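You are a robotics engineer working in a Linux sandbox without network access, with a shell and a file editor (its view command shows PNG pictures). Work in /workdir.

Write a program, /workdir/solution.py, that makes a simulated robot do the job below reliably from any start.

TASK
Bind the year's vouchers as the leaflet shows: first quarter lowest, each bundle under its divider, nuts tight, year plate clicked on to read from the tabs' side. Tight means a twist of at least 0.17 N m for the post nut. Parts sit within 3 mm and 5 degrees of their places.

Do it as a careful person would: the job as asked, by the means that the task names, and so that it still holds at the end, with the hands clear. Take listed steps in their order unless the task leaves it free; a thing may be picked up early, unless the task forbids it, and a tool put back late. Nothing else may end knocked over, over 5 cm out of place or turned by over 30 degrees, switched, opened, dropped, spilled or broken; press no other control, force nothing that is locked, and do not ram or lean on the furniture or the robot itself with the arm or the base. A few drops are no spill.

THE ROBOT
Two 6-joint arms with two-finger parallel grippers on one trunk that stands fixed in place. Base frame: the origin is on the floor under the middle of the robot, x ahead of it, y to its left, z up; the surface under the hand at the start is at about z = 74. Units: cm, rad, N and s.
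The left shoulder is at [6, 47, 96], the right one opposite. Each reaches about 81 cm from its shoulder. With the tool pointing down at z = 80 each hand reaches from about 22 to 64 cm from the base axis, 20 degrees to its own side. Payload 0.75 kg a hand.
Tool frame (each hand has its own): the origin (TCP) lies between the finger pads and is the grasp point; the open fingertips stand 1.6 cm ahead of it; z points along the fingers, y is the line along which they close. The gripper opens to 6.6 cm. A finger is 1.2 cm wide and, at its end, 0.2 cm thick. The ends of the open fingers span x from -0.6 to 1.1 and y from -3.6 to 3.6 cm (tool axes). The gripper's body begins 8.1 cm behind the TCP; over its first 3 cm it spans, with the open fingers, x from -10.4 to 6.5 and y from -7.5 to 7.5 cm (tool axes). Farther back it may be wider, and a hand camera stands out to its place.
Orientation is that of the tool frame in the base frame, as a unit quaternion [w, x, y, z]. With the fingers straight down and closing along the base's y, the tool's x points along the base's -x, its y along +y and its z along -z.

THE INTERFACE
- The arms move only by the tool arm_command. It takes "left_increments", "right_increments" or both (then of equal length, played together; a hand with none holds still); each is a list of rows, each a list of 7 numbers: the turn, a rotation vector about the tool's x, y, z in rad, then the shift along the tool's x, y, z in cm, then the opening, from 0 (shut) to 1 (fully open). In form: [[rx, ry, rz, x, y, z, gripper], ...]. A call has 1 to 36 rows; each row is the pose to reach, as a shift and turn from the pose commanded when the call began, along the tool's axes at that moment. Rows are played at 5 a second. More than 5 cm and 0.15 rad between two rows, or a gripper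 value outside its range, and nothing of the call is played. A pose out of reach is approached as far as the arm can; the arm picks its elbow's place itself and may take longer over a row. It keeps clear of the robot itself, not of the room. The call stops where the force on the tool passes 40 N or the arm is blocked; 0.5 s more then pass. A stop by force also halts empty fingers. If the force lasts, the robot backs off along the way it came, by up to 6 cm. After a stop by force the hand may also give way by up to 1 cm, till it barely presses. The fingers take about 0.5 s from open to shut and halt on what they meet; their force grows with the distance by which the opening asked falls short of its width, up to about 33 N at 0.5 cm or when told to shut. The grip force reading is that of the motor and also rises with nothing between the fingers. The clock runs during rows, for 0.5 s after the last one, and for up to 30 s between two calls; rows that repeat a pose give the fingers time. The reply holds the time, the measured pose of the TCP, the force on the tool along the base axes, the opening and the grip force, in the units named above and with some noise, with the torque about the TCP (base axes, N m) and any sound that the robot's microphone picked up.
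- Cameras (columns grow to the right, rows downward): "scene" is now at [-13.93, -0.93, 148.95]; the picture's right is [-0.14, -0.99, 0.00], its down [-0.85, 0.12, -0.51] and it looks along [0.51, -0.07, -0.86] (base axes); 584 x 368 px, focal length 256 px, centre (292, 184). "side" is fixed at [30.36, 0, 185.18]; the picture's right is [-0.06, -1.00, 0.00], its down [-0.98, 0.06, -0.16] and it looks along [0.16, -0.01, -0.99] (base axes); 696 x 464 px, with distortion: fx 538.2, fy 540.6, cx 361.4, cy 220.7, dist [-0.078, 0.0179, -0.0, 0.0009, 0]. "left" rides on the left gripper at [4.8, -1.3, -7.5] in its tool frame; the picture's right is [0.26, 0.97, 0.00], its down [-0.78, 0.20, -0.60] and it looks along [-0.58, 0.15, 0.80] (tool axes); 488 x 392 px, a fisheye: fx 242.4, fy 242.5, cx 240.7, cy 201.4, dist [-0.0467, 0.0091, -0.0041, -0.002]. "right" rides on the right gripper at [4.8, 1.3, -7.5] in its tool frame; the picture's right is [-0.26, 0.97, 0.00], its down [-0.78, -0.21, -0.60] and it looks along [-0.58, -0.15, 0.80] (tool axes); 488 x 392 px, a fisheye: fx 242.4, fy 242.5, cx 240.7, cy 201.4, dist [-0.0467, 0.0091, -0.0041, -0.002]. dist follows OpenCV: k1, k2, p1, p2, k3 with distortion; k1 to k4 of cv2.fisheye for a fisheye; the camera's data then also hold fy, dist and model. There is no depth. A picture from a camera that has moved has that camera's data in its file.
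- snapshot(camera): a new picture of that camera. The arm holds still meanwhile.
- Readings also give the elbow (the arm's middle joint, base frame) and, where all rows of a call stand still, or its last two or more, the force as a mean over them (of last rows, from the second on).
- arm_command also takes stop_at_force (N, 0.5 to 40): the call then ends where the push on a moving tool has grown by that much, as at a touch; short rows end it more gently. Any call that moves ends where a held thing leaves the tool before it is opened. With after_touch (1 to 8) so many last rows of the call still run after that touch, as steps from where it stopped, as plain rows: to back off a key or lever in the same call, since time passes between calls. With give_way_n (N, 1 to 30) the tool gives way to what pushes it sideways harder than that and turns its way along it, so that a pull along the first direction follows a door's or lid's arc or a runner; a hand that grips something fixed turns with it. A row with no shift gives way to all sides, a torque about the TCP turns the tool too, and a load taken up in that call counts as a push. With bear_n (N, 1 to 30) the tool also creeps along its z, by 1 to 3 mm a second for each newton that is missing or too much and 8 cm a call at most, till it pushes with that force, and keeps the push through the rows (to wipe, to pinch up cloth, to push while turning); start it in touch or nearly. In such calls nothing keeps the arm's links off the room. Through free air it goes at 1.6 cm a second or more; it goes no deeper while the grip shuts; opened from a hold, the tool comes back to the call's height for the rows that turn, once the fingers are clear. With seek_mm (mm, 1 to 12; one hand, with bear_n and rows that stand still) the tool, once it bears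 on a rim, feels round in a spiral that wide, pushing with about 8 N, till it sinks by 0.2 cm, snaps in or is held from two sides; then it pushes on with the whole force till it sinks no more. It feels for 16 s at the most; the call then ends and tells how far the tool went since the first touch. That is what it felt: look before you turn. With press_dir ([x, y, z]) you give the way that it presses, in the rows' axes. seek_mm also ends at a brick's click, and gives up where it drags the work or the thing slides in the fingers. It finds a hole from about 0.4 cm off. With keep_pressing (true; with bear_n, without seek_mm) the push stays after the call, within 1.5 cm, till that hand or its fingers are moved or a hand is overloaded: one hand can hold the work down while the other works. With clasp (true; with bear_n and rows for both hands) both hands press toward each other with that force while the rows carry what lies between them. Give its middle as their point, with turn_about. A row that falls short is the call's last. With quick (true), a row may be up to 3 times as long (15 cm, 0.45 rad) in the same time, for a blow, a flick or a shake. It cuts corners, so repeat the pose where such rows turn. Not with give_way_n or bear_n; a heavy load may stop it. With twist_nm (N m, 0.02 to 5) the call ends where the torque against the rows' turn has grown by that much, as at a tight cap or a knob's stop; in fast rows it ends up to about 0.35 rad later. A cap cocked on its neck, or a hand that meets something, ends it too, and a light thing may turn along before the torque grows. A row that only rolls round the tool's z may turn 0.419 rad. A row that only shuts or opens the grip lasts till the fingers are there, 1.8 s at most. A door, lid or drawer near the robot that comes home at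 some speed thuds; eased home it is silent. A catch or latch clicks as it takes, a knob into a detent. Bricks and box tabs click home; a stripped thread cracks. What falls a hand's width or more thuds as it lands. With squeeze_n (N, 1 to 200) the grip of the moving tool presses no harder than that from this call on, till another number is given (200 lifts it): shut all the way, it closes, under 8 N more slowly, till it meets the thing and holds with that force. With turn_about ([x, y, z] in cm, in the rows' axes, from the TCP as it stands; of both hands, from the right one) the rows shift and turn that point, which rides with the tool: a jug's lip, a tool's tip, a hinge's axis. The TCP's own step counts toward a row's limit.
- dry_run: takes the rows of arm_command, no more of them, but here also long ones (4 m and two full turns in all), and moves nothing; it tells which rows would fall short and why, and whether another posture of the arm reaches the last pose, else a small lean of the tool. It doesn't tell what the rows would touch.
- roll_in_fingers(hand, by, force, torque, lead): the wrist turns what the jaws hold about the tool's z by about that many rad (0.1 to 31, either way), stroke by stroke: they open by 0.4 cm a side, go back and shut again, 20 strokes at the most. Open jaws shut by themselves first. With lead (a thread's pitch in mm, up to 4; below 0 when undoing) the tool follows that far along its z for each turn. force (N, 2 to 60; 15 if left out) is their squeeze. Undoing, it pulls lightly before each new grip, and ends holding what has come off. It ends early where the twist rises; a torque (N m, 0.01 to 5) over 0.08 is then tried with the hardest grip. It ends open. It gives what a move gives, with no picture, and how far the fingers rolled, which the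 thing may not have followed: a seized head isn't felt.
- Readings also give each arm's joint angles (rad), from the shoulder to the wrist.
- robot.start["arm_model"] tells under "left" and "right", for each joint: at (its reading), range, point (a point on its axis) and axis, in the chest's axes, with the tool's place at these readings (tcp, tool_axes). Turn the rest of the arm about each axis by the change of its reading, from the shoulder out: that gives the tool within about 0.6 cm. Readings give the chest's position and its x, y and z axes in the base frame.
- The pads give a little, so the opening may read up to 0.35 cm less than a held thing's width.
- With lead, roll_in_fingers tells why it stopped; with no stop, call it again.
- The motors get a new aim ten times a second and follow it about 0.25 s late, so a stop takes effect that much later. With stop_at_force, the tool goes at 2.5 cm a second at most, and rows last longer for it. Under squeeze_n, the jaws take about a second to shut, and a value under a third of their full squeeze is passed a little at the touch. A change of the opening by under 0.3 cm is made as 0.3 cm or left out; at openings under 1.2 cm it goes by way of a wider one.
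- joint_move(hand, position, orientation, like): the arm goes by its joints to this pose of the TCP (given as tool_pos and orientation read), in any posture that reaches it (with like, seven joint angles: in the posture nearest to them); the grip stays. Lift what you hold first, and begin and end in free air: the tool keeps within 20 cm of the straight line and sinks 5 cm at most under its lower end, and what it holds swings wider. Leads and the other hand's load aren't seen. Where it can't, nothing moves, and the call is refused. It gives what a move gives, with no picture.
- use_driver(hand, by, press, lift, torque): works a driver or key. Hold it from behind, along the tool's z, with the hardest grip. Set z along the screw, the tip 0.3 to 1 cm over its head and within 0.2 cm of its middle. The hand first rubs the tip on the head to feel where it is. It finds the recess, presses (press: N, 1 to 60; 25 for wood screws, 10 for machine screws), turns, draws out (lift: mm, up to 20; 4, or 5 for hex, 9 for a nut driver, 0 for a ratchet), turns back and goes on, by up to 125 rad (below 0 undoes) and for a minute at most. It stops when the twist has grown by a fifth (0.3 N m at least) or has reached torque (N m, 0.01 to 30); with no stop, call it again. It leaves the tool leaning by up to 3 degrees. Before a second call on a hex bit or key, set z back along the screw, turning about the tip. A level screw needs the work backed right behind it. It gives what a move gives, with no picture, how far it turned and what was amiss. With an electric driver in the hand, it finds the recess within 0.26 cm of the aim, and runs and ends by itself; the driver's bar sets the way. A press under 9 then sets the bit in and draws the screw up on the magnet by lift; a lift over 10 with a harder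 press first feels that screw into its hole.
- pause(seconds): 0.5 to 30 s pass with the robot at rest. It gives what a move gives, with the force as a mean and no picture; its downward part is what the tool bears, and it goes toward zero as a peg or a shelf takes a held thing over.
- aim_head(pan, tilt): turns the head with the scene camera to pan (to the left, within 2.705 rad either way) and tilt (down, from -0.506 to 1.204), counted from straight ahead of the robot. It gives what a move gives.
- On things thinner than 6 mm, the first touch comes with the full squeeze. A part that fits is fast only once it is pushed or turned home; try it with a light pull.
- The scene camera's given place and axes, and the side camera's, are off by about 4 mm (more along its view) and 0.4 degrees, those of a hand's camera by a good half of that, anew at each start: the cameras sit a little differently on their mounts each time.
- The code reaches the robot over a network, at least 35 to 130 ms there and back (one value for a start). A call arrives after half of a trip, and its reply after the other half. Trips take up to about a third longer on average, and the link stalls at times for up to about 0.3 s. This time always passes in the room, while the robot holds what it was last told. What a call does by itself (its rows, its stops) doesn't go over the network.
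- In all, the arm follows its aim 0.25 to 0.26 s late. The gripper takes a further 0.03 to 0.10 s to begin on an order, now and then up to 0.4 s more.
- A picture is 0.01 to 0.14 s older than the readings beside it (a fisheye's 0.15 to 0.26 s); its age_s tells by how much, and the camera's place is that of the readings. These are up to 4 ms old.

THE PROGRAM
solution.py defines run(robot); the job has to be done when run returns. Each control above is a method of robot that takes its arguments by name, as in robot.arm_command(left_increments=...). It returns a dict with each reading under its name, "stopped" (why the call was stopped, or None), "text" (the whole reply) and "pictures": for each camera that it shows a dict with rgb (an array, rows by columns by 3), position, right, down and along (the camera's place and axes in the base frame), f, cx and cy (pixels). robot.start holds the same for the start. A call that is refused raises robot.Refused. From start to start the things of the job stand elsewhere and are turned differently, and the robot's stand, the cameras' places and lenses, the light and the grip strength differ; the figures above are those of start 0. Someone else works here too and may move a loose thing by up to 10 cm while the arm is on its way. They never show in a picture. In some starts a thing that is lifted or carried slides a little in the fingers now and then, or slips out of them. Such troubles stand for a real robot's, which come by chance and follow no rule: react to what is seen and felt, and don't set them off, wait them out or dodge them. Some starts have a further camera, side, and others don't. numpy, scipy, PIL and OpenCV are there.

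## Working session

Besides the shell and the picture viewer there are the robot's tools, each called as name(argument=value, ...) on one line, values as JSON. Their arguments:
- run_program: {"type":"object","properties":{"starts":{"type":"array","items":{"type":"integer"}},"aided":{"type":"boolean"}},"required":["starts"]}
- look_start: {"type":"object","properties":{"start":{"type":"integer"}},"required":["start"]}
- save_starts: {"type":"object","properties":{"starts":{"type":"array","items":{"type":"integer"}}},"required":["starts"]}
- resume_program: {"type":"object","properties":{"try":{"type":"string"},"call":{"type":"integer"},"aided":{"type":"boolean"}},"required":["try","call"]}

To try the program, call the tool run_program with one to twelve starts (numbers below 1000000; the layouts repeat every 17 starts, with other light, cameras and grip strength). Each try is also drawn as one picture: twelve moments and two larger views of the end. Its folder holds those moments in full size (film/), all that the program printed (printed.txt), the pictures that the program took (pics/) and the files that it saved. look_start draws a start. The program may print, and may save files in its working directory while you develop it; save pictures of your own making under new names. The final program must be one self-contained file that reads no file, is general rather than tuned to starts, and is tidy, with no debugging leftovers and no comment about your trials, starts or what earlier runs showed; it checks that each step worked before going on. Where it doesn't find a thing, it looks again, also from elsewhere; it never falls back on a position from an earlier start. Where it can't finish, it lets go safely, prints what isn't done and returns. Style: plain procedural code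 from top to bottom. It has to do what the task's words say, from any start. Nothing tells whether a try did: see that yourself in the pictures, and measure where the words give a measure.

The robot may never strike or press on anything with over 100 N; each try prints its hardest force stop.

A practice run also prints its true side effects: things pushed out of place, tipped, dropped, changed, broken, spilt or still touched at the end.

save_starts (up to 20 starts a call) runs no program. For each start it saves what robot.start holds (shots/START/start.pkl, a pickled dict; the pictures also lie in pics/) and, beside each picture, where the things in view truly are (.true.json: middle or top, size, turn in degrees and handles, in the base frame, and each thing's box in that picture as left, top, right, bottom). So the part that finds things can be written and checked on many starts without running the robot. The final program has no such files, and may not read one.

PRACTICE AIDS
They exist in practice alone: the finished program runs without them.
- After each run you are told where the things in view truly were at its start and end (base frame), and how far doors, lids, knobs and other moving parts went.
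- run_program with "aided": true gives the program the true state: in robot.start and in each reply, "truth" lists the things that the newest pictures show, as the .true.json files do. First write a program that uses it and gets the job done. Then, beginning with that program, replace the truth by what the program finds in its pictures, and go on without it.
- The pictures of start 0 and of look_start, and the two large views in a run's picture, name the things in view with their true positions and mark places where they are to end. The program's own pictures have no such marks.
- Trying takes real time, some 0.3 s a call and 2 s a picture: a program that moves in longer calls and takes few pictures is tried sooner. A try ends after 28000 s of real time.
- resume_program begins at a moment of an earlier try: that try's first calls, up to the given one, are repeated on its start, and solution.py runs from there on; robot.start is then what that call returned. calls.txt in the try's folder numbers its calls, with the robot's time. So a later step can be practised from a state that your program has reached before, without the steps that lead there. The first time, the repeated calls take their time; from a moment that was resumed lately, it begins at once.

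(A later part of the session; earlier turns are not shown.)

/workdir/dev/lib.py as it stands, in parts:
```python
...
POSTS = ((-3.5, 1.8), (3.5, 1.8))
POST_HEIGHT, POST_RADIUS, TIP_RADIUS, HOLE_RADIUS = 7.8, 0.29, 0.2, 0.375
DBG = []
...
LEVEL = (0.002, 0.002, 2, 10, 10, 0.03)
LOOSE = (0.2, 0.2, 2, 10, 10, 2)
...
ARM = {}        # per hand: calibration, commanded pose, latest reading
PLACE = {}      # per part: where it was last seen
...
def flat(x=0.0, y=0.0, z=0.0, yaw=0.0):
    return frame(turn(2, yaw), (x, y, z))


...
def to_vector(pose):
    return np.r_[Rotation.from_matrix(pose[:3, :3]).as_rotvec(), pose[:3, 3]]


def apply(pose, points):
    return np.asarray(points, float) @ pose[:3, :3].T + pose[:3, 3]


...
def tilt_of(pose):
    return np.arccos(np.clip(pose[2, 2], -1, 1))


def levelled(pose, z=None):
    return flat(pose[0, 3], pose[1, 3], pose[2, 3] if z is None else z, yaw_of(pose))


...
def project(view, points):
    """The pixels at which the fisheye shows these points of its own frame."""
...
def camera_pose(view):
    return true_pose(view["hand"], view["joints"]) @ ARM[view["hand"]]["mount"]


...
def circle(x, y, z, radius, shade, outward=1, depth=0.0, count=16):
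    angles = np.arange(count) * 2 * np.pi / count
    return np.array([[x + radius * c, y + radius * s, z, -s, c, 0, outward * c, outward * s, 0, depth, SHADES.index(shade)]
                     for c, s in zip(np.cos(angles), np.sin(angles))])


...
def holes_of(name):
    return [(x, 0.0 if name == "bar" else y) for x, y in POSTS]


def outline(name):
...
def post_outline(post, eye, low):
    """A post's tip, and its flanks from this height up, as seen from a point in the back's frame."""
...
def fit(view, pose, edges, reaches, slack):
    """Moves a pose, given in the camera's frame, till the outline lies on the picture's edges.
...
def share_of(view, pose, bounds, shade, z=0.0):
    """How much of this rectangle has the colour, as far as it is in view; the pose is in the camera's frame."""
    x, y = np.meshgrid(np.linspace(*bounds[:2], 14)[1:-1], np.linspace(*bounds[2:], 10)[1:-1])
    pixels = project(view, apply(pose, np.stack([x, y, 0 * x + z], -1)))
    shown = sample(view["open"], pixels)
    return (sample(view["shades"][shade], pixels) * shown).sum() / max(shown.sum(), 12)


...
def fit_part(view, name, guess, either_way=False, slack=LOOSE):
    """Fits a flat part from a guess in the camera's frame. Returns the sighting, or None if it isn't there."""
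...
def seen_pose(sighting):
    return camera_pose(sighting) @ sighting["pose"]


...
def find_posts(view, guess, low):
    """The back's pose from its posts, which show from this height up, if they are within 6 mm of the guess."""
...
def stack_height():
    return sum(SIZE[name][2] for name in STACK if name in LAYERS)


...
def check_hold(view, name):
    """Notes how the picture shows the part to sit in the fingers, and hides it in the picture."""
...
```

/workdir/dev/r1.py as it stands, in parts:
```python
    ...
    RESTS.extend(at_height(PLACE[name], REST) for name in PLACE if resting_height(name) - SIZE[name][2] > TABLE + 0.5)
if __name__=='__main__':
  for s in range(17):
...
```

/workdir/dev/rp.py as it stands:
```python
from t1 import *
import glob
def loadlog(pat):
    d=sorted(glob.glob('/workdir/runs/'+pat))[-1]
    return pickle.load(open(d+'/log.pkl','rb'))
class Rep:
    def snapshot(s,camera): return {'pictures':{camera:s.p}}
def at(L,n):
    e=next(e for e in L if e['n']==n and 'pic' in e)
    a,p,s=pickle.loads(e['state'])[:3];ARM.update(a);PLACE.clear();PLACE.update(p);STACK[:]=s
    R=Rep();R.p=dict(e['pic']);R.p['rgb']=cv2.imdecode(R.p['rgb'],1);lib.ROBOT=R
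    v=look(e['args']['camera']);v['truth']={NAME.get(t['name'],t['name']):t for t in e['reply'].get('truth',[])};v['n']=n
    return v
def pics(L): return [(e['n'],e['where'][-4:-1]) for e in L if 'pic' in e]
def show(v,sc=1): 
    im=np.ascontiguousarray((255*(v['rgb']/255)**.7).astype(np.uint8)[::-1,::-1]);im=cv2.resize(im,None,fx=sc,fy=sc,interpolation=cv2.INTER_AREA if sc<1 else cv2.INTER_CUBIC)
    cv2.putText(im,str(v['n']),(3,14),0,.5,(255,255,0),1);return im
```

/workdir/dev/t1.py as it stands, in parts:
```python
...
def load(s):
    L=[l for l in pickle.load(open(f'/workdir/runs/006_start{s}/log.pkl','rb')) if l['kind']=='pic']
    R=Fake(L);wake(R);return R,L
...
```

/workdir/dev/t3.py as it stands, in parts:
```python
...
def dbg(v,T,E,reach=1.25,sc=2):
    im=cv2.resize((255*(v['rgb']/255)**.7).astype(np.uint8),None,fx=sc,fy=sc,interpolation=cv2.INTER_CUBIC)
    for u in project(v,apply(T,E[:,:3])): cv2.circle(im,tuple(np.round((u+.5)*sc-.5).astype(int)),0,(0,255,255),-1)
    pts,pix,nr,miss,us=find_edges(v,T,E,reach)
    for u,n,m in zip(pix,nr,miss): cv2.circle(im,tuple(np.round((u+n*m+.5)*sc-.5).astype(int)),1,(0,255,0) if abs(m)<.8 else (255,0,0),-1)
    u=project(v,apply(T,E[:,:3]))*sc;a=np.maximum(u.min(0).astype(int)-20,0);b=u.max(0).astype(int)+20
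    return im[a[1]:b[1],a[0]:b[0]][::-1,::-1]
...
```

run_program(starts=[2,9,16], aided=true)

```text
start 2: the program ran to its end; ended at 172 s after 72 calls; force stops 0; side effects: none; picture: runs/013_start2/film.png
truly, at the start (base frame, cm): binder back middle [43.3, 7.8, 78.1], turned 46.0 degrees; red voucher bundle middle [40.1, -32.7, 74.5], turned -159.0 degrees; first quarter divider middle [42.5, 36.2, 75.3], turned 178.0 degrees; yellow voucher bundle middle [44.1, -8.9, 74.7], turned -24.0 degrees; second quarter divider middle [65.0, 24.5, 75.3], turned 179.0 degrees; green voucher bundle middle [60.8, -3.3, 74.5], turned 17.0 degrees; third quarter divider middle [42.2, 26.0, 75.3], turned 178.0 degrees; blue voucher bundle middle [63.4, 8.1, 74.6], turned 169.0 degrees; fourth quarter divider middle [42.8, 46.4, 75.3], turned 178.0 degrees; binder cover middle [65.2, 33.9, 75.6], turned 179.0 degrees; clamp bar middle [65.3, 41.1, 75.4], turned 179.0 degrees; post nut middle [68.3, -21.7, 74.6], turned -167.0 degrees; post nut middle [45.3, -20.8, 74.6], turned 55.0 degrees; year plate middle [60.8, -35.7, 74.4], turned -126.0 degrees; long card rest middle [42.5, 35.6, 74.6], turned -92.0 degrees; short card rest middle [65.1, 30.9, 74.6], turned -91.0 degrees
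truly, at the end (base frame, cm): binder back middle [26.9, -1.3, 78.1], turned 90.0 degrees; red voucher bundle middle [39.6, -33.0, 74.5], turned -159.0 degrees; first quarter divider middle [42.5, 36.2, 75.3], turned 178.0 degrees; yellow voucher bundle middle [44.1, -8.9, 74.7], turned -24.0 degrees; second quarter divider middle [65.0, 24.5, 75.3], turned 179.0 degrees; green voucher bundle middle [60.8, -3.3, 74.5], turned 17.0 degrees; third quarter divider middle [42.2, 26.0, 75.3], turned 178.0 degrees; blue voucher bundle middle [63.4, 8.1, 74.6], turned 169.0 degrees; fourth quarter divider middle [42.8, 46.4, 75.3], turned 178.0 degrees; binder cover middle [65.2, 33.9, 75.6], turned 179.0 degrees; clamp bar middle [65.3, 41.1, 75.4], turned 179.0 degrees; post nut middle [68.3, -21.7, 74.6], turned -167.0 degrees; post nut middle [45.3, -20.8, 74.6], turned 55.0 degrees; year plate middle [60.8, -35.7, 74.4], turned -126.0 degrees; long card rest middle [42.5, 35.6, 74.6], turned -92.0 degrees; short card rest middle [65.1, 30.9, 74.6], turned -91.0 degrees
e "solution.py", line 275, in follow
    return play(hand, [joints_for(hand, within_reach(hand, pose)) + lead for pose in path], **options)
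  File "solution.py", line 266, in play
    raise Trouble(f"the {hand} arm was stopped: {reply['stopped']}")
<run_path>.Trouble: the right arm was stopped: stopped in row 5 (right hand): the held thing left the tool; the commanded pose is now the measured one

start 9: the program ran to its end; ended at 408 s after 188 calls; force stops 0; side effects: none; picture: runs/013_start9/film.png
truly, at the start (base frame, cm): binder back middle [42.2, -10.1, 78.1], turned 169.0 degrees; red voucher bundle middle [45.6, -44.3, 74.5], turned -3.0 degrees; first quarter divider middle [45.5, 14.0, 75.3], turned 168.0 degrees; yellow voucher bundle middle [59.9, -18.0, 74.7], turned 1.0 degrees; second quarter divider middle [64.6, 7.4, 75.3], turned -179.0 degrees; green voucher bundle middle [62.4, -45.6, 74.5], turned -165.0 degrees; third quarter divider middle [43.4, 4.0, 75.3], turned 168.0 degrees; blue voucher bundle middle [42.5, -32.2, 74.6], turned -1.0 degrees; fourth quarter divider middle [47.7, 24.0, 75.3], turned 168.0 degrees; binder cover middle [64.4, 16.8, 75.6], turned -179.0 degrees; clamp bar middle [64.3, 24.0, 75.4], turned -179.0 degrees; post nut middle [77.1, -45.7, 74.6], turned 158.0 degrees; post nut middle [57.0, -26.0, 74.6], turned -161.0 degrees; year plate middle [66.6, -55.8, 74.4], turned -160.0 degrees; long card rest middle [45.4, 13.5, 74.6], turned -102.0 degrees; short card rest middle [64.5, 13.8, 74.6], turned -89.0 degrees
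truly, at the end (base frame, cm): binder back middle [27.7, -1.7, 78.1], turned 90.0 degrees; red voucher bundle middle [27.7, -1.8, 75.0], turned 90.0 degrees; first quarter divider middle [28.2, -1.8, 75.7], turned 90.0 degrees; yellow voucher bundle middle [27.7, -1.8, 76.5], turned 90.0 degrees; second quarter divider middle [63.8, 7.5, 75.3], turned -175.0 degrees; green voucher bundle middle [62.4, -45.6, 74.5], turned -165.0 degrees; third quarter divider middle [43.3, 4.0, 75.3], turned 168.0 degrees; blue voucher bundle middle [42.5, -32.2, 74.6], turned -1.0 degrees; fourth quarter divider middle [47.7, 24.0, 75.3], turned 168.0 degrees; binder cover middle [64.5, 16.7, 75.6], turned -179.0 degrees; clamp bar middle [64.4, 23.9, 75.4], turned -179.0 degrees; post nut middle [77.1, -45.7, 74.6], turned 158.0 degrees; post nut middle [57.0, -26.0, 74.6], turned -161.0 degrees; year plate middle [66.6, -55.8, 74.4], turned -160.0 degrees; short card rest middle [64.6, 13.7, 74.6], turned -89.0 degrees; long card rest middle [45.4, 13.5, 74.6], turned -102.0 degrees
me, lambda hand, grip: can_mount(name, hand, grip))
  File "solution.py", line 1387, in fetch
    if take(hand, name, grip, width):
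       ~~~~^^^^^^^^^^^^^^^^^^^^^^^^^
  File "solution.py", line 1518, in g
    try: r=f(*a,**k)
           ~^^^^^^^^
  File "solution.py", line 1321, in take
    raise Trouble(f"the fingers missed the {name}")
<run_path>.Trouble: the fingers missed the yellow divider

start 16: the program ran to its end; ended at 110 s after 46 calls; force stops 0; side effects: none; picture: runs/013_start16/film.png
truly, at the start (base frame, cm): binder back middle [40.4, -8.9, 78.1], turned 163.0 degrees; red voucher bundle middle [35.3, -43.3, 74.5], turned -86.0 degrees; first quarter divider middle [39.8, 22.4, 75.3], turned 171.0 degrees; yellow voucher bundle middle [49.6, -22.9, 74.7], turned -144.0 degrees; second quarter divider middle [67.4, 18.9, 75.3], turned -176.0 degrees; green voucher bundle middle [65.7, -17.8, 74.5], turned -49.0 degrees; third quarter divider middle [38.2, 12.3, 75.3], turned 171.0 degrees; blue voucher bundle middle [58.3, -2.3, 74.6], turned -178.0 degrees; fourth quarter divider middle [41.5, 32.5, 75.3], turned 171.0 degrees; binder cover middle [66.7, 28.3, 75.6], turned -176.0 degrees; clamp bar middle [66.1, 35.5, 75.4], turned -176.0 degrees; post nut middle [50.1, -45.9, 74.6], turned 61.0 degrees; post nut middle [28.1, -13.7, 74.6], turned 127.0 degrees; year plate middle [54.3, -34.5, 74.4], turned -98.0 degrees; long card rest middle [39.8, 21.8, 74.6], turned -99.0 degrees; short card rest middle [66.9, 25.3, 74.6], turned -86.0 degrees
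truly, at the end (base frame, cm): binder back middle [39.8, -9.5, 78.1], turned 163.0 degrees; red voucher bundle middle [35.3, -43.3, 74.5], turned -86.0 degrees; first quarter divider middle [39.8, 22.4, 75.3], turned 171.0 degrees; yellow voucher bundle middle [49.6, -22.9, 74.7], turned -144.0 degrees; second quarter divider middle [67.4, 18.9, 75.3], turned -176.0 degrees; green voucher bundle middle [65.7, -17.8, 74.5], turned -49.0 degrees; third quarter divider middle [38.2, 12.3, 75.3], turned 171.0 degrees; blue voucher bundle middle [58.3, -2.3, 74.6], turned -178.0 degrees; fourth quarter divider middle [41.5, 32.5, 75.3], turned 171.0 degrees; binder cover middle [66.7, 28.3, 75.6], turned -176.0 degrees; clamp bar middle [66.1, 35.5, 75.4], turned -176.0 degrees; post nut middle [50.1, -45.9, 74.6], turned 61.0 degrees; post nut middle [28.1, -13.7, 74.6], turned 127.0 degrees; year plate middle [54.3, -34.5, 74.4], turned -98.0 degrees; long card rest middle [39.8, 21.8, 74.6], turned -99.0 degrees; short card rest middle [66.9, 25.3, 74.6], turned -86.0 degrees
e "solution.py", line 275, in follow
    return play(hand, [joints_for(hand, within_reach(hand, pose)) + lead for pose in path], **options)
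  File "solution.py", line 266, in play
    raise Trouble(f"the {hand} arm was stopped: {reply['stopped']}")
<run_path>.Trouble: the right arm was stopped: stopped in row 7 (right hand): the held thing left the tool; the commanded pose is now the measured one
```

```bash
cd /workdir; for s in 2 9 16; do echo == $s; grep -v '^ ' runs/013_start$s/notes.txt | cut -c1-200; done
```

```text
== 2
[35] [np.float64(78.0), np.float64(4.0)] []
[35] CHECKPOINT survey t=76
[49] take left back lean 0.00 off -0.4 True 5.97 [42.81  7.83 74.47 45.95  0.  ]
[57] put_down left back [26.5 -1.5 74.4 90.   0. ]
[58] CHECKPOINT binder t=120
[72] STOPPED arm_command stopped in row 5 (right hand): the held thing left the tool; the commanded pose is now the measured one
[72] take TROUBLE the right arm was stopped: stopped in row 5 (right hand): the held thing left the tool; the commanded pose is now the measured one
[72] Traceback (most recent call last):
<run_path>.Trouble: the right arm was stopped: stopped in row 5 (right hand): the held thing left the tool; the commanded pose is now the measured one

[72] END t=144 cpu=16
== 9
[35] [np.float64(76.5), np.float64(-15.0)] []
[35] CHECKPOINT survey t=79
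[48] take right back lean 0.00 off -0.4 True 5.96 [ 42.33 -10.14  74.47 169.06   0.  ]
[56] put_down right back [28.  -1.5 74.4 90.   0. ]
[57] CHECKPOINT binder t=118
[69] take right red bundle lean 0.00 off 0.4 True 5.61 [ 45.83 -44.42  75.12  -3.18   0.  ]
[71] posts red bundle 0 [0.57 0.4  0.49 1.  ] [-0.04  1.06 -0.75  0.07]
[76] hover 0.012 0.014 [-0.71 -0.09 -0.11 -0.3   0.16 -0.61]
[78] in [0.01 0.01] [-0.31 -0.35] [-1.7 -2.3 10.6]
[82] posts red bundle 1 [0.33 0.24 0.61 0.48] None
[84] posts red bundle 2 [0.79 0.79 0.93 1.  ] [ 0.03 -0.21  0.49  0.43]
[95] hover 0.015 0.014 [-0.73  0.32  0.24 -0.42 -0.38  0.5 ]
[97] in [0.01 0.  ] [-0.79 -0.82] [-0.8  0.2  1.5]
[102] down [-3.6 -7.6  9.4] [-0.19  0.54  0.11  1.01  0.11 -1.44]
[107] seated red bundle [ 0.    0.   -0.1  -0.74 -0.12  0.98]
[107] ([27.8, -1.6, 75.0], 90.0, 0) ([27.8, -1.6, 78.1], 90.0, 0)
[107] CHECKPOINT red bundle t=210
[123] take left red divider lean 0.00 off -0.4 True 5.65 [ 45.58  13.58  75.42 167.54   0.  ]
[125] posts red divider 0 [0.5  0.48 0.67 0.55] [-0.24  2.69  0.86  0.58]
[130] hover 0.01 0.003 [-0.23  0.31  0.22  0.02 -0.09  0.65]
[132] in [0.01 0.  ] [-1.07 -1.06] [ 0.2 -0.7  1.9]
[136] down [ 0.  -1.2  2.7] [-0.05 -0.07  0.08 -0.66 -0.06 -5.83]
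[141] seated red divider [ 0.    0.    0.33 -0.38  0.5   1.24]
[141] ([28.3, -1.7, 75.7], 90.0, 0) ([27.8, -1.6, 78.1], 90.0, 0)
[141] CHECKPOINT red divider t=284
[157] take right yellow bundle lean 0.15 off 0.4 True 5.63 [ 60.13 -18.03  75.42   0.99   0.  ]
[159] posts yellow bundle 0 [0.71 0.71 0.9  1.  ] [-0.1  -1.94 -1.47 -0.41]
[164] hover 0.001 0.005 [-0.11 -0.12 -0.44 -0.14 -0.08  0.04]
[166] in [0. 0.] [-1.07 -1.07] [ 0.2 -0.7  4.2]
[170] down [ 1.4  5.4 12.4] [ 0.19 -0.35 -0.43 -1.6   0.66  0.19]
[175] seated yellow bundle [ 0.    0.    0.15 -1.91  0.97  1.29]
[175] ([27.7, -1.8, 76.5], 90.0, 0) ([27.7, -1.7, 78.1], 90.0, 0)
[175] CHECKPOINT yellow bundle t=355
[188] take TROUBLE the fingers missed the yellow divider
[188] Traceback (most recent call last):
<run_path>.Trouble: the fingers missed the yellow divider

[188] END t=385 cpu=21
== 16
[35] [np.float64(75.0), np.float64(-8.5)] []
[35] CHECKPOINT survey t=82
[46] STOPPED arm_command stopped in row 7 (right hand): the held thing left the tool; the commanded pose is now the measured one
[46] take TROUBLE the right arm was stopped: stopped in row 7 (right hand): the held thing left the tool; the commanded pose is now the measured one
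[46] Traceback (most recent call last):
<run_path>.Trouble: the right arm was stopped: stopped in row 7 (right hand): the held thing left the tool; the commanded pose is now the measured one

[46] END t=100 cpu=17
```

```bash
cd /workdir/dev; cat > lg.py <<'E'
import sys,glob,pickle,numpy as np
from scipy.spatial.transform import Rotation
d=sorted(glob.glob('/workdir/runs/'+sys.argv[1]))[-1];L=pickle.load(open(d+'/log.pkl','rb'));a,b=int(sys.argv[2]),int(sys.argv[3])
np.set_printoptions(precision=2,suppress=True,linewidth=200)
hand=None
for e in L:
    k=e['args'];r=e['reply']
    hand=k.get('hand') or k.get('camera') or ('left' if 'left_increments' in k else 'right' if 'right_increments' in k else hand)
    if a<=e['n']<=b and hand in('left','right'):
        rows=k.get(hand+'_increments',[]);o={x:y for x,y in k.items() if 'incr' not in x and x not in('position','orientation','hand','camera','press_dir')}
        print(e['n'],hand[0],e['call'][:8],'/'.join(w for w in e['where'][-4:] if w not in('play','g')),len(rows) or '',np.array(rows[-1][3:]) if rows else '',o or '','t%.0f'%r['time'],np.array(r[hand+'_tool_pos']),'F',np.array(r[hand+'_force']),'gap',r[hand+'_finger_gap'],r[hand+'_grasp_force'],r.get('stopped') or '')
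        if len(sys.argv)>4: print('    ',[l for l in r['text'].split('\n') if not l.startswith(('left_','right_','chest','head','time'))])
E
python3 lg.py 013_start2 66 72; python3 lg.py 013_start16 42 46 ; python3 lg.py 013_start9 179 188; cat > sh.py <<'E'
from rp import *
ims=[]
for a in sys.argv[2:]:
    pat,ns=a.split(':');L=loadlog(pat)
    for n in ns.split(','): ims.append(show(at(L,int(n)),float(sys.argv[1])))
sv('a',ims,min(len(ims),int(3.3/float(sys.argv[1]))))
E
python3 - <<'E'
from rp import *
for p in ('013_start2','013_start16','013_start9'): print([n for n,w in pics(loadlog(p))][-4:])
E
```

```text
66 r arm_comm take/settle/follow 7 [0.47 0.02 2.   1.  ]  t158 [ 40.33 -32.5   77.23] F [1.1 0.8 1.3] gap 6.6 0.2 
67 r arm_comm take/settle 10 [ 0.02 -0.1  -0.01  1.  ]  t161 [ 40.31 -32.31  77.24] F [1.5 0.2 1.6] gap 6.6 0.0 
68 r arm_comm take/settle 10 [ 0.07 -0.28  0.    1.  ]  t163 [ 40.24 -32.72  77.17] F [0.8 0.4 1.1] gap 6.6 0.1 
69 r arm_comm take/settle 10 [-0.09  0.05 -0.04  1.  ]  t166 [ 40.41 -32.56  77.31] F [-0.1 -0.2  2.4] gap 6.6 0.0 
70 r arm_comm take/glide/follow 6 [ 0.1  -0.02  1.47  1.  ]  t168 [ 40.29 -32.67  75.8 ] F [0.5 0.3 1.7] gap 6.6 0.0 
71 r arm_comm take/set_grip 6 [-0. -0. -0.  0.] {'squeeze_n': 25} t170 [ 40.28 -32.77  75.74] F [-0.3  0.8  5. ] gap 5.63 22.5 
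72 r arm_comm take/rise/follow 14 [ -0.11   0.12 -11.82   0.  ]  t172 [ 39.73 -32.96  79.26] F [ 0.5 -0.7 -3. ] gap 2.82 0.1 stopped in row 5 (right hand): the held thing left the tool; the commanded pose is now the measured one
42 r arm_comm take/settle 10 [ 0.08 -0.17  0.19  1.  ]  t101 [40.63 -9.17 76.38] F [0.9 0.9 1.5] gap 6.6 0.1 
43 r arm_comm take/settle 10 [-0.22  0.12 -0.29  1.  ]  t104 [40.92 -9.1  76.81] F [0.3 1.2 1.7] gap 6.6 0.1 
44 r arm_comm take/glide/follow 5 [-0.01 -0.06  1.14  1.  ]  t106 [40.97 -9.06 75.87] F [ 0.6 -0.1  2.1] gap 6.6 0.2 
45 r arm_comm take/set_grip 6 [0. 0. 0. 0.] {'squeeze_n': 25} t108 [40.99 -9.11 75.81] F [2.3 1.7 6.1] gap 5.97 22.7 
46 r arm_comm take/rise/follow 14 [  0.48   0.19 -11.84   0.  ]  t110 [40.43 -9.61 80.45] F [2.4 2.7 0.1] gap 1.86 0.0 stopped in row 7 (right hand): the held thing left the tool; the commanded pose is now the measured one
[51, 58, 63, 65]
[33, 35, 38, 40]
[166, 175, 179, 181]Traceback (most recent call last):
  File "/workdir/dev/lg.py", line 11, in <module>
    print(e['n'],hand[0],e['call'][:8],'/'.join(w for w in e['where'][-4:] if w not in('play','g')),len(rows) or '',np.array(rows[-1][3:]) if rows else '',o or '','t%.0f'%r['time'],np.array(r[hand+'_tool_pos']),'F',np.array(r[hand+'_force']),'gap',r[hand+'_finger_gap'],r[hand+'_grasp_force'],r.get('stopped') or '')
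                                                                                                                                                                           ~^^^^^^^^
KeyError: 'time'
```

```bash
cd /workdir/dev; sed -i "s/in('left','right'):/in('left','right') and 'time' in r:/" lg.py; python3 lg.py 013_start9 176 188; python3 sh.py 1 013_start9:179,181,71,82,84,125
```

```text
176 r arm_comm park/travel/follow 36 [ 43.37   0.7  -11.99   1.  ]  t378 [ 30.05 -46.69  96.41] F [2.9 0.2 0.9] gap 6.6 0.2 
177 l arm_comm take/travel/follow 33 [-28.5  -40.11   9.66   1.  ]  t385 [57.94  6.64 86.8 ] F [-6.4  6.1  0.5] gap 6.6 0.0 
178 l arm_comm take/set_grip 3 [0. 0. 0. 1.]  t386 [57.95  6.63 86.8 ] F [-4.6  5.8 -0.7] gap 6.6 0.1 
180 l arm_comm take/follow 7 [ 3.91 -0.32  5.81  1.  ]  t388 [58.18  6.27 80.3 ] F [ 0.6 -0.2  1.4] gap 6.6 0.1 
182 l arm_comm take/settle/follow 7 [1.75 0.18 2.28 1.  ]  t391 [58.    6.39 77.4 ] F [1.  0.7 1.3] gap 6.6 0.2 
183 l arm_comm take/settle 10 [-0.08  0.09  0.01  1.  ]  t393 [58.05  6.6  77.23] F [-2.6  2.3  1.3] gap 6.6 0.0 
184 l arm_comm take/settle 10 [-0.15 -0.13 -0.15  1.  ]  t396 [58.21  6.52 77.5 ] F [-0.5 -0.1  2.6] gap 6.6 0.0 
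185 l arm_comm take/settle 10 [ 0.09 -0.03 -0.01  1.  ]  t398 [58.16  6.51 77.53] F [-2.1  2.2  1.9] gap 6.6 0.1 
186 l arm_comm take/glide/follow 4 [ 0.5  -0.05  0.56  1.  ]  t400 [58.18  6.4  77.02] F [0.7 0.2 1.4] gap 6.6 0.0 
187 l arm_comm take/set_grip 6 [-0. -0. -0.  0.] {'squeeze_n': 10} t406 [57.97  6.58 76.49] F [-2.9  2.9  1.1] gap 0.0 0.2 
188 l arm_comm take/set_grip 3 [-0. -0. -0.  1.]  t408 [57.91  6.62 76.5 ] F [-3.8  3.8  1.3] gap 6.58 0.1 
```

View /workdir/pics/a.png

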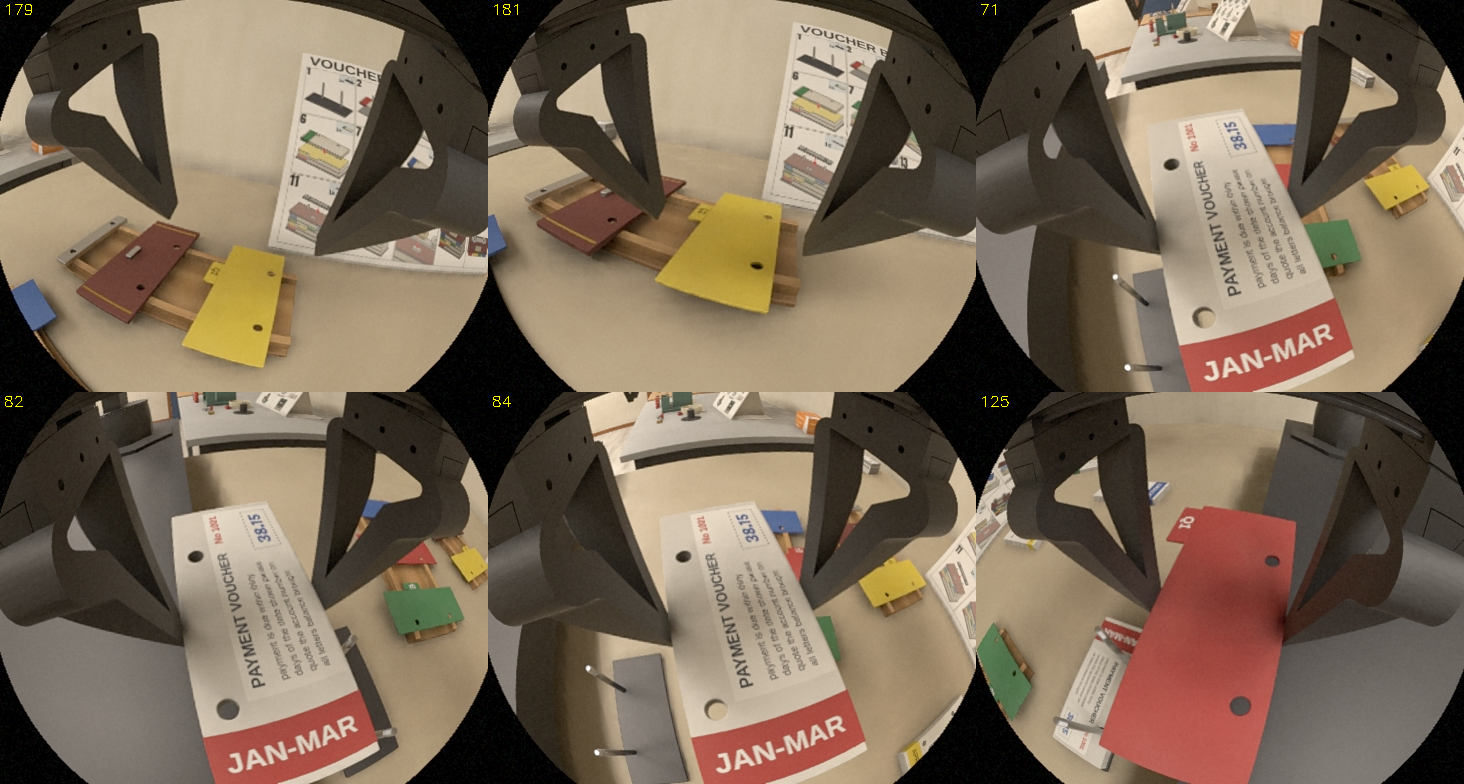

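```bash
cd /workdir/dev; cat > h1.py <<'E'
from rp import *
def holeviews(L,items):
    ims=[]
    for n,name in items:
        v=at(L,n);a=ARM[v['hand']];check_hold(v,name);T=inv(a['mount'])@a['held'];B=inv(camera_pose(v))@PLACE['back']
        t=v['truth'];print(n,[(t[k]['centre'],t[k]['yaw']) for k in (name,'back') if k in t])
        for h in holes_of(name):
            u=project(v,apply(T,[*h,0]))
            x,y=np.meshgrid(np.arange(-100,100)/5+u[0],np.arange(-100,100)/5+u[1])
            im=cv2.remap(v['rgb'],x.astype('f4'),y.astype('f4'),cv2.INTER_CUBIC).clip(0,255);im=np.ascontiguousarray((255*(im/255)**.7).astype(np.uint8))
            for p in POSTS:
                for q in (project(v,apply(B,lib.circle(*p,POST_HEIGHT,.2,'metal',count=10)[:,:3]))-u)*5+100: cv2.circle(im,tuple(q.round().astype(int)),1,(0,255,0),-1)
            cv2.putText(im,str(n),(3,14),0,.5,(255,255,0),1);ims.append(im)
    return ims
if __name__=='__main__':
    L=loadlog('013_start9')
    sv('a',holeviews(L,[(76,'red bundle'),(78,'red bundle'),(95,'red bundle'),(97,'red bundle'),(130,'red divider'),(132,'red divider'),(164,'yellow bundle'),(166,'yellow bundle')]),8)
E
python3 h1.py
```

```text
76 [([27.9, -1.3, 83.5], 89.0), ([27.8, -1.5, 78.1], 90.0)]
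78 [([27.9, -1.3, 82.8], 90.0), ([27.8, -1.5, 78.1], 90.0)]
95 [([27.8, -1.5, 83.0], 90.0), ([27.8, -1.5, 78.1], 90.0)]
97 [([27.8, -1.5, 81.9], 90.0), ([27.8, -1.5, 78.1], 90.0)]
130 [([28.2, -1.6, 82.5], 90.0), ([27.8, -1.6, 78.1], 90.0)]
132 [([28.3, -1.6, 81.2], 90.0), ([27.8, -1.6, 78.1], 90.0)]
164 [([27.8, -1.5, 83.2], 90.0), ([27.8, -1.6, 78.1], 90.0)]
166 [([27.8, -1.5, 81.8], 90.0), ([27.8, -1.6, 78.1], 90.0)]
```

View /workdir/pics/a.png

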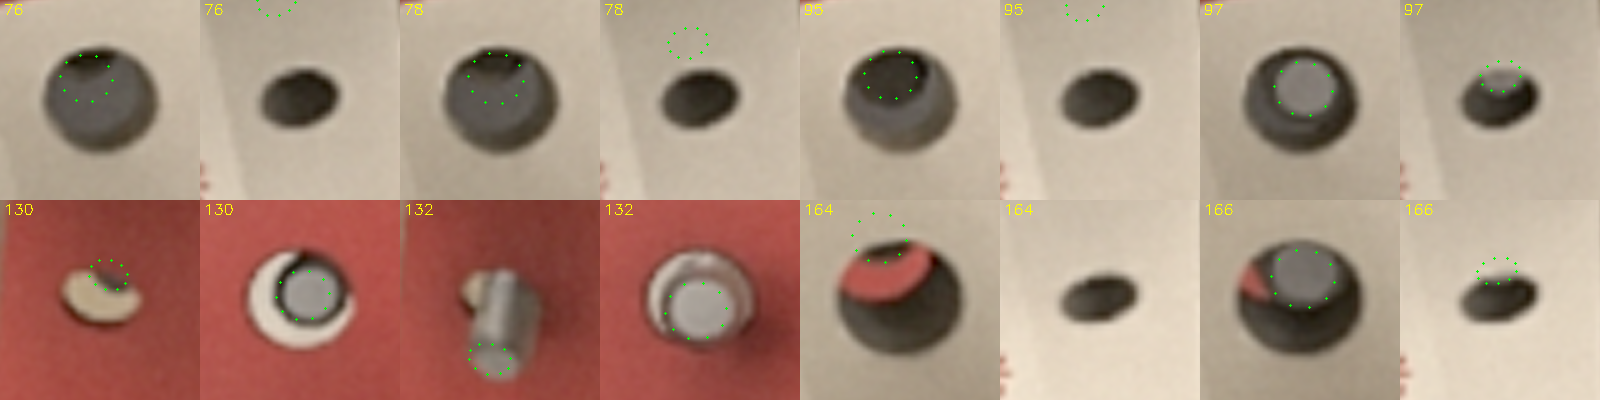

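```bash
cd /workdir/dev; cat > p2.py <<'E'
from rp import *
def postviews(L,items,sc=4):
    ims=[]
    for n,name in items:
        v=at(L,n);a=ARM[v['hand']];check_hold(v,name);low=stack_height()
        P=find_posts(v,PLACE['back'],low);print(n,np.array(DBG),None if P is None else to_vector(inv(PLACE['back'])@P)[2:]*[57,10,10,10])
        T=inv(camera_pose(v))@(PLACE['back'] if P is None else P)
        for p in POSTS:
            u=project(v,apply(T,[*p,5.5 if low<3 else 7]))
            x,y=np.meshgrid(np.arange(-130,130)/sc+u[0],np.arange(-130,130)/sc+u[1])
            im=cv2.remap(v['rgb'],x.astype('f4'),y.astype('f4'),cv2.INTER_CUBIC).clip(0,255);im=np.ascontiguousarray((255*(im/255)**.7).astype(np.uint8))
            for q in (project(v,apply(T,post_outline(p,inv(T)[:3,3],low)[::2,:3]))-u)*sc+130: cv2.circle(im,tuple(q.round().astype(int)),1,(0,255,0),-1)
            cv2.putText(im,str(n),(3,14),0,.5,(255,255,0),1);ims.append(im)
    return ims
if __name__=='__main__':
    L=loadlog('013_start9')
    sv('a',postviews(L,[(71,'red bundle'),(84,'red bundle'),(82,'red bundle'),(125,'red divider'),(159,'yellow bundle')]),6)
E
python3 p2.py
```

```text
71 [0.57 0.4  0.49 1.  ] [-0.04  1.06 -0.75  0.07]
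84 [0.79 0.79 0.93 1.  ] [ 0.03 -0.21  0.49  0.43]
82 [0.33 0.24 0.61 0.48] None
125 [0.5  0.48 0.67 0.55] [-0.24  2.69  0.86  0.58]
159 [0.71 0.71 0.9  1.  ] [-0.1  -1.94 -1.47 -0.41]
```

View /workdir/pics/a.png

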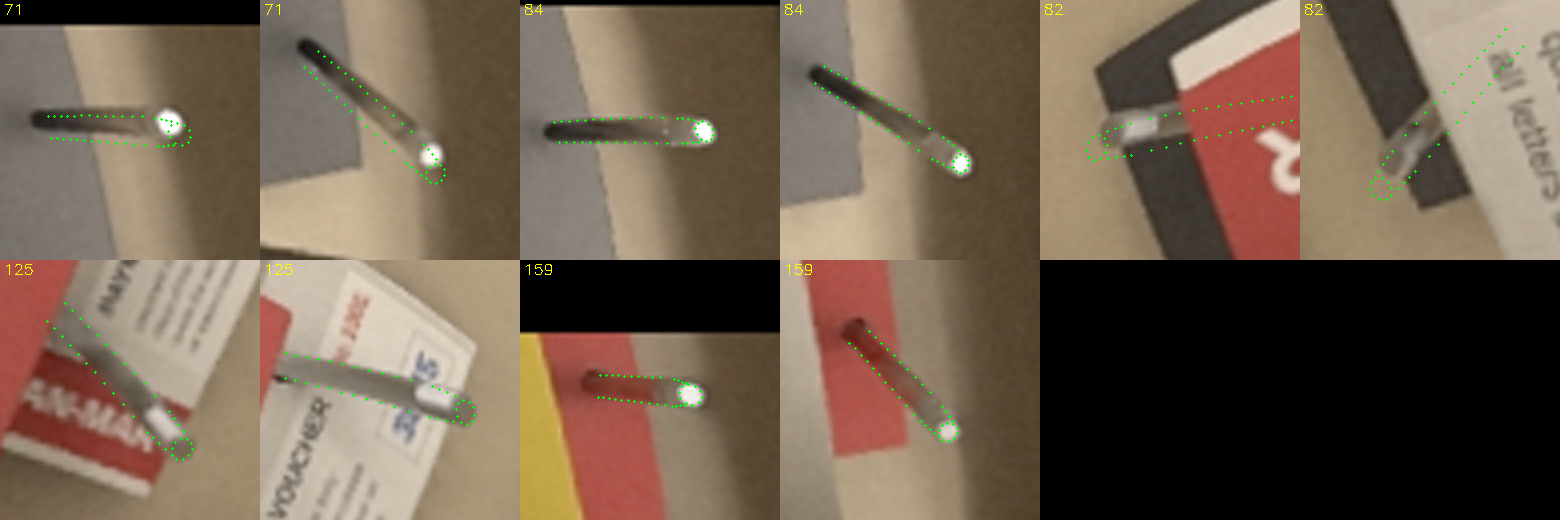

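```bash
cd /workdir/dev; python3 - <<'E'
from rp import *
L=loadlog('013_start9');v=at(L,71);check_hold(v,'red bundle')
for dx in (-.3,-.2,-.1,0,.1):
  for dz in (-.4,0,.4):
    P=find_posts(v,PLACE['back']@flat(dx,0,dz),0);print(dx,dz,np.array(DBG),None if P is None else to_vector(inv(PLACE['back'])@P)[2:]*[57,10,10,10])
e=[e for e in L if e['n'] in (70,71,72)]
print(e[1]['pic']['age_s'],e[1]['pic']['position'],e[0]['reply']['right_tool_pos'])
print(e[0]['reply']['text'][:600])
s=fit_part(v,'back',inv(camera_pose(v))@PLACE['back']);print(s and (s['found'],s['seen'],to_vector(inv(PLACE['back'])@seen_pose(s))*[57,57,57,10,10,10]))
v=at(L,84);check_hold(v,'red bundle');s=fit_part(v,'back',inv(camera_pose(v))@PLACE['back']);print(s and (s['found'],s['seen'],to_vector(inv(PLACE['back'])@seen_pose(s))*[57,57,57,10,10,10]))
E
```

```text
-0.3 -0.4 [0.53 0.38 0.48 1.  ] [ 1.64  2.91 -0.32 -3.8 ]
-0.3 0 [0.55 0.39 0.52 1.  ] [-0.07  1.01 -0.75  0.08]
-0.3 0.4 [0.53 0.36 0.51 1.  ] [-0.52  0.38 -1.23  3.41]
-0.2 -0.4 [0.57 0.44 0.44 1.  ] [-0.41  3.2   1.63 -4.42]
-0.2 0 [0.56 0.4  0.5  1.  ] [-0.05  1.02 -0.75  0.08]
-0.2 0.4 [0.54 0.37 0.52 1.  ] [-0.53  0.4  -1.18  3.41]
-0.1 -0.4 [0.58 0.45 0.44 1.  ] [-0.38  3.26  1.65 -4.44]
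-0.1 0 [0.56 0.4  0.49 1.  ] [-0.12  1.01 -0.71  0.1 ]
-0.1 0.4 [0.54 0.38 0.52 1.  ] [-0.5   0.42 -1.19  3.41]
0 -0.4 [0.59 0.45 0.45 1.  ] [-0.43  3.17  1.61 -4.42]
0 0 [0.57 0.4  0.49 1.  ] [-0.04  1.06 -0.75  0.07]
0 0.4 [0.55 0.37 0.51 1.  ] [-0.39  0.46 -1.26  3.44]
0.1 -0.4 [0.6  0.46 0.44 1.  ] [-0.4   3.22  1.63 -4.45]
0.1 0 [0.57 0.41 0.52 1.  ] [-0.06  1.05 -0.73  0.06]
0.1 0.4 [0.55 0.38 0.52 1.  ] [-0.74  0.3  -1.11  3.3 ]
0.207 [33.19 -5.96 97.94] [34.25, -0.48, 90.96]
time: 164.2
left_tool_pos: [29.64, 47.54, 95.51]
left_orientation: [0.003, 0.011, 1.0, 0.008]
left_force: [-0.3, -0.7, -0.1]
left_mean force: [0.41, -0.29, -0.15]
left_torque: [0.02, -0.02, -0.01]
left_finger_gap: 6.6
left_grasp_force: 0.1
left_joint angles: [-0.009, -0.342, 0.0, 2.279, -0.016, 1.199, -0.028]
left_elbow: [1.51, 46.99, 126.3]
right_tool_pos: [34.25, -0.48, 90.96]
right_orientation: [-0.024, 0.723, -0.69, -0.031]
right_force: [-3.0, -5.9, -0.4]
right_mean force: [-3.4, -6.02, -0.95]
right_torque: [0.05, -0.08, -0.02]
right_finger_gap: 5.61
right_grasp_force: 22.2
right_joint ang
None
None
```

```bash
cd /workdir/dev; cat > b3.py <<'E'
from rp import *
from t3 import dbg
ims=[]
for pat,n in (('013_start9',57),('013_start9',84),('013_start2',58),('013_start2',51),('013_start16',38),('013_start16',40)):
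    L=loadlog(pat);v=at(L,n);g=inv(camera_pose(v))@levelled(PLACE['back'])
    for sl in (LOOSE,LEVEL[:5]+(1,)):
        f=fit(v,g,outline('back'),(10,6,4,3,2.5,1.5,1.25),sl)
        print(n,'%.2f %.2f'%(f['seen'],f['found']),short:=np.r_[(camera_pose(v)@f['pose'])[:3,3],57*tilt_of(camera_pose(v)@f['pose'])],{k:round(float(share_of(v,f['pose'],(-7,7,-3,3),k)),2) for k in ('black','metal','shade')})
    ims.append(dbg(v,f['pose'],outline('back'),sc=1.5))
sv('a',ims,6)
E
python3 b3.py
```

```text
57 1.00 0.91 [27.93 -1.62 74.79  4.29] {'black': 0.96, 'metal': 0.3, 'shade': 0.02}
57 1.00 0.78 [27.85 -1.51 74.44  0.05] {'black': 0.96, 'metal': 0.32, 'shade': 0.02}
84 0.85 0.87 [28.16 -1.64 74.74  4.12] {'black': 0.37, 'metal': 0.98, 'shade': 0.03}
84 0.84 0.78 [28.13 -1.85 74.82  0.01] {'black': 0.35, 'metal': 0.98, 'shade': 0.03}
58 1.00 0.98 [26.4  -1.42 74.58  1.06] {'black': 0.95, 'metal': 0.29, 'shade': 0.03}
58 1.00 0.97 [26.4  -1.39 74.53  0.08] {'black': 0.94, 'metal': 0.29, 'shade': 0.03}
51 0.00 0.00 [42.81  7.83 74.47  0.  ] {'black': 0.0, 'metal': 0.0, 'shade': 0.11}
51 0.00 0.00 [42.81  7.83 74.47  0.  ] {'black': 0.0, 'metal': 0.0, 'shade': 0.11}
38 1.00 0.95 [40.77 -9.17 74.39  0.33] {'black': 0.99, 'metal': 0.01, 'shade': 0.01}
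38 1.00 0.95 [40.77 -9.17 74.39  0.01] {'black': 0.99, 'metal': 0.01, 'shade': 0.01}
40 0.87 0.93 [40.8  -9.19 74.46  0.48] {'black': 0.98, 'metal': 0.05, 'shade': 0.01}
40 0.88 0.94 [40.8  -9.19 74.45  0.05] {'black': 0.98, 'metal': 0.05, 'shade': 0.01}
```

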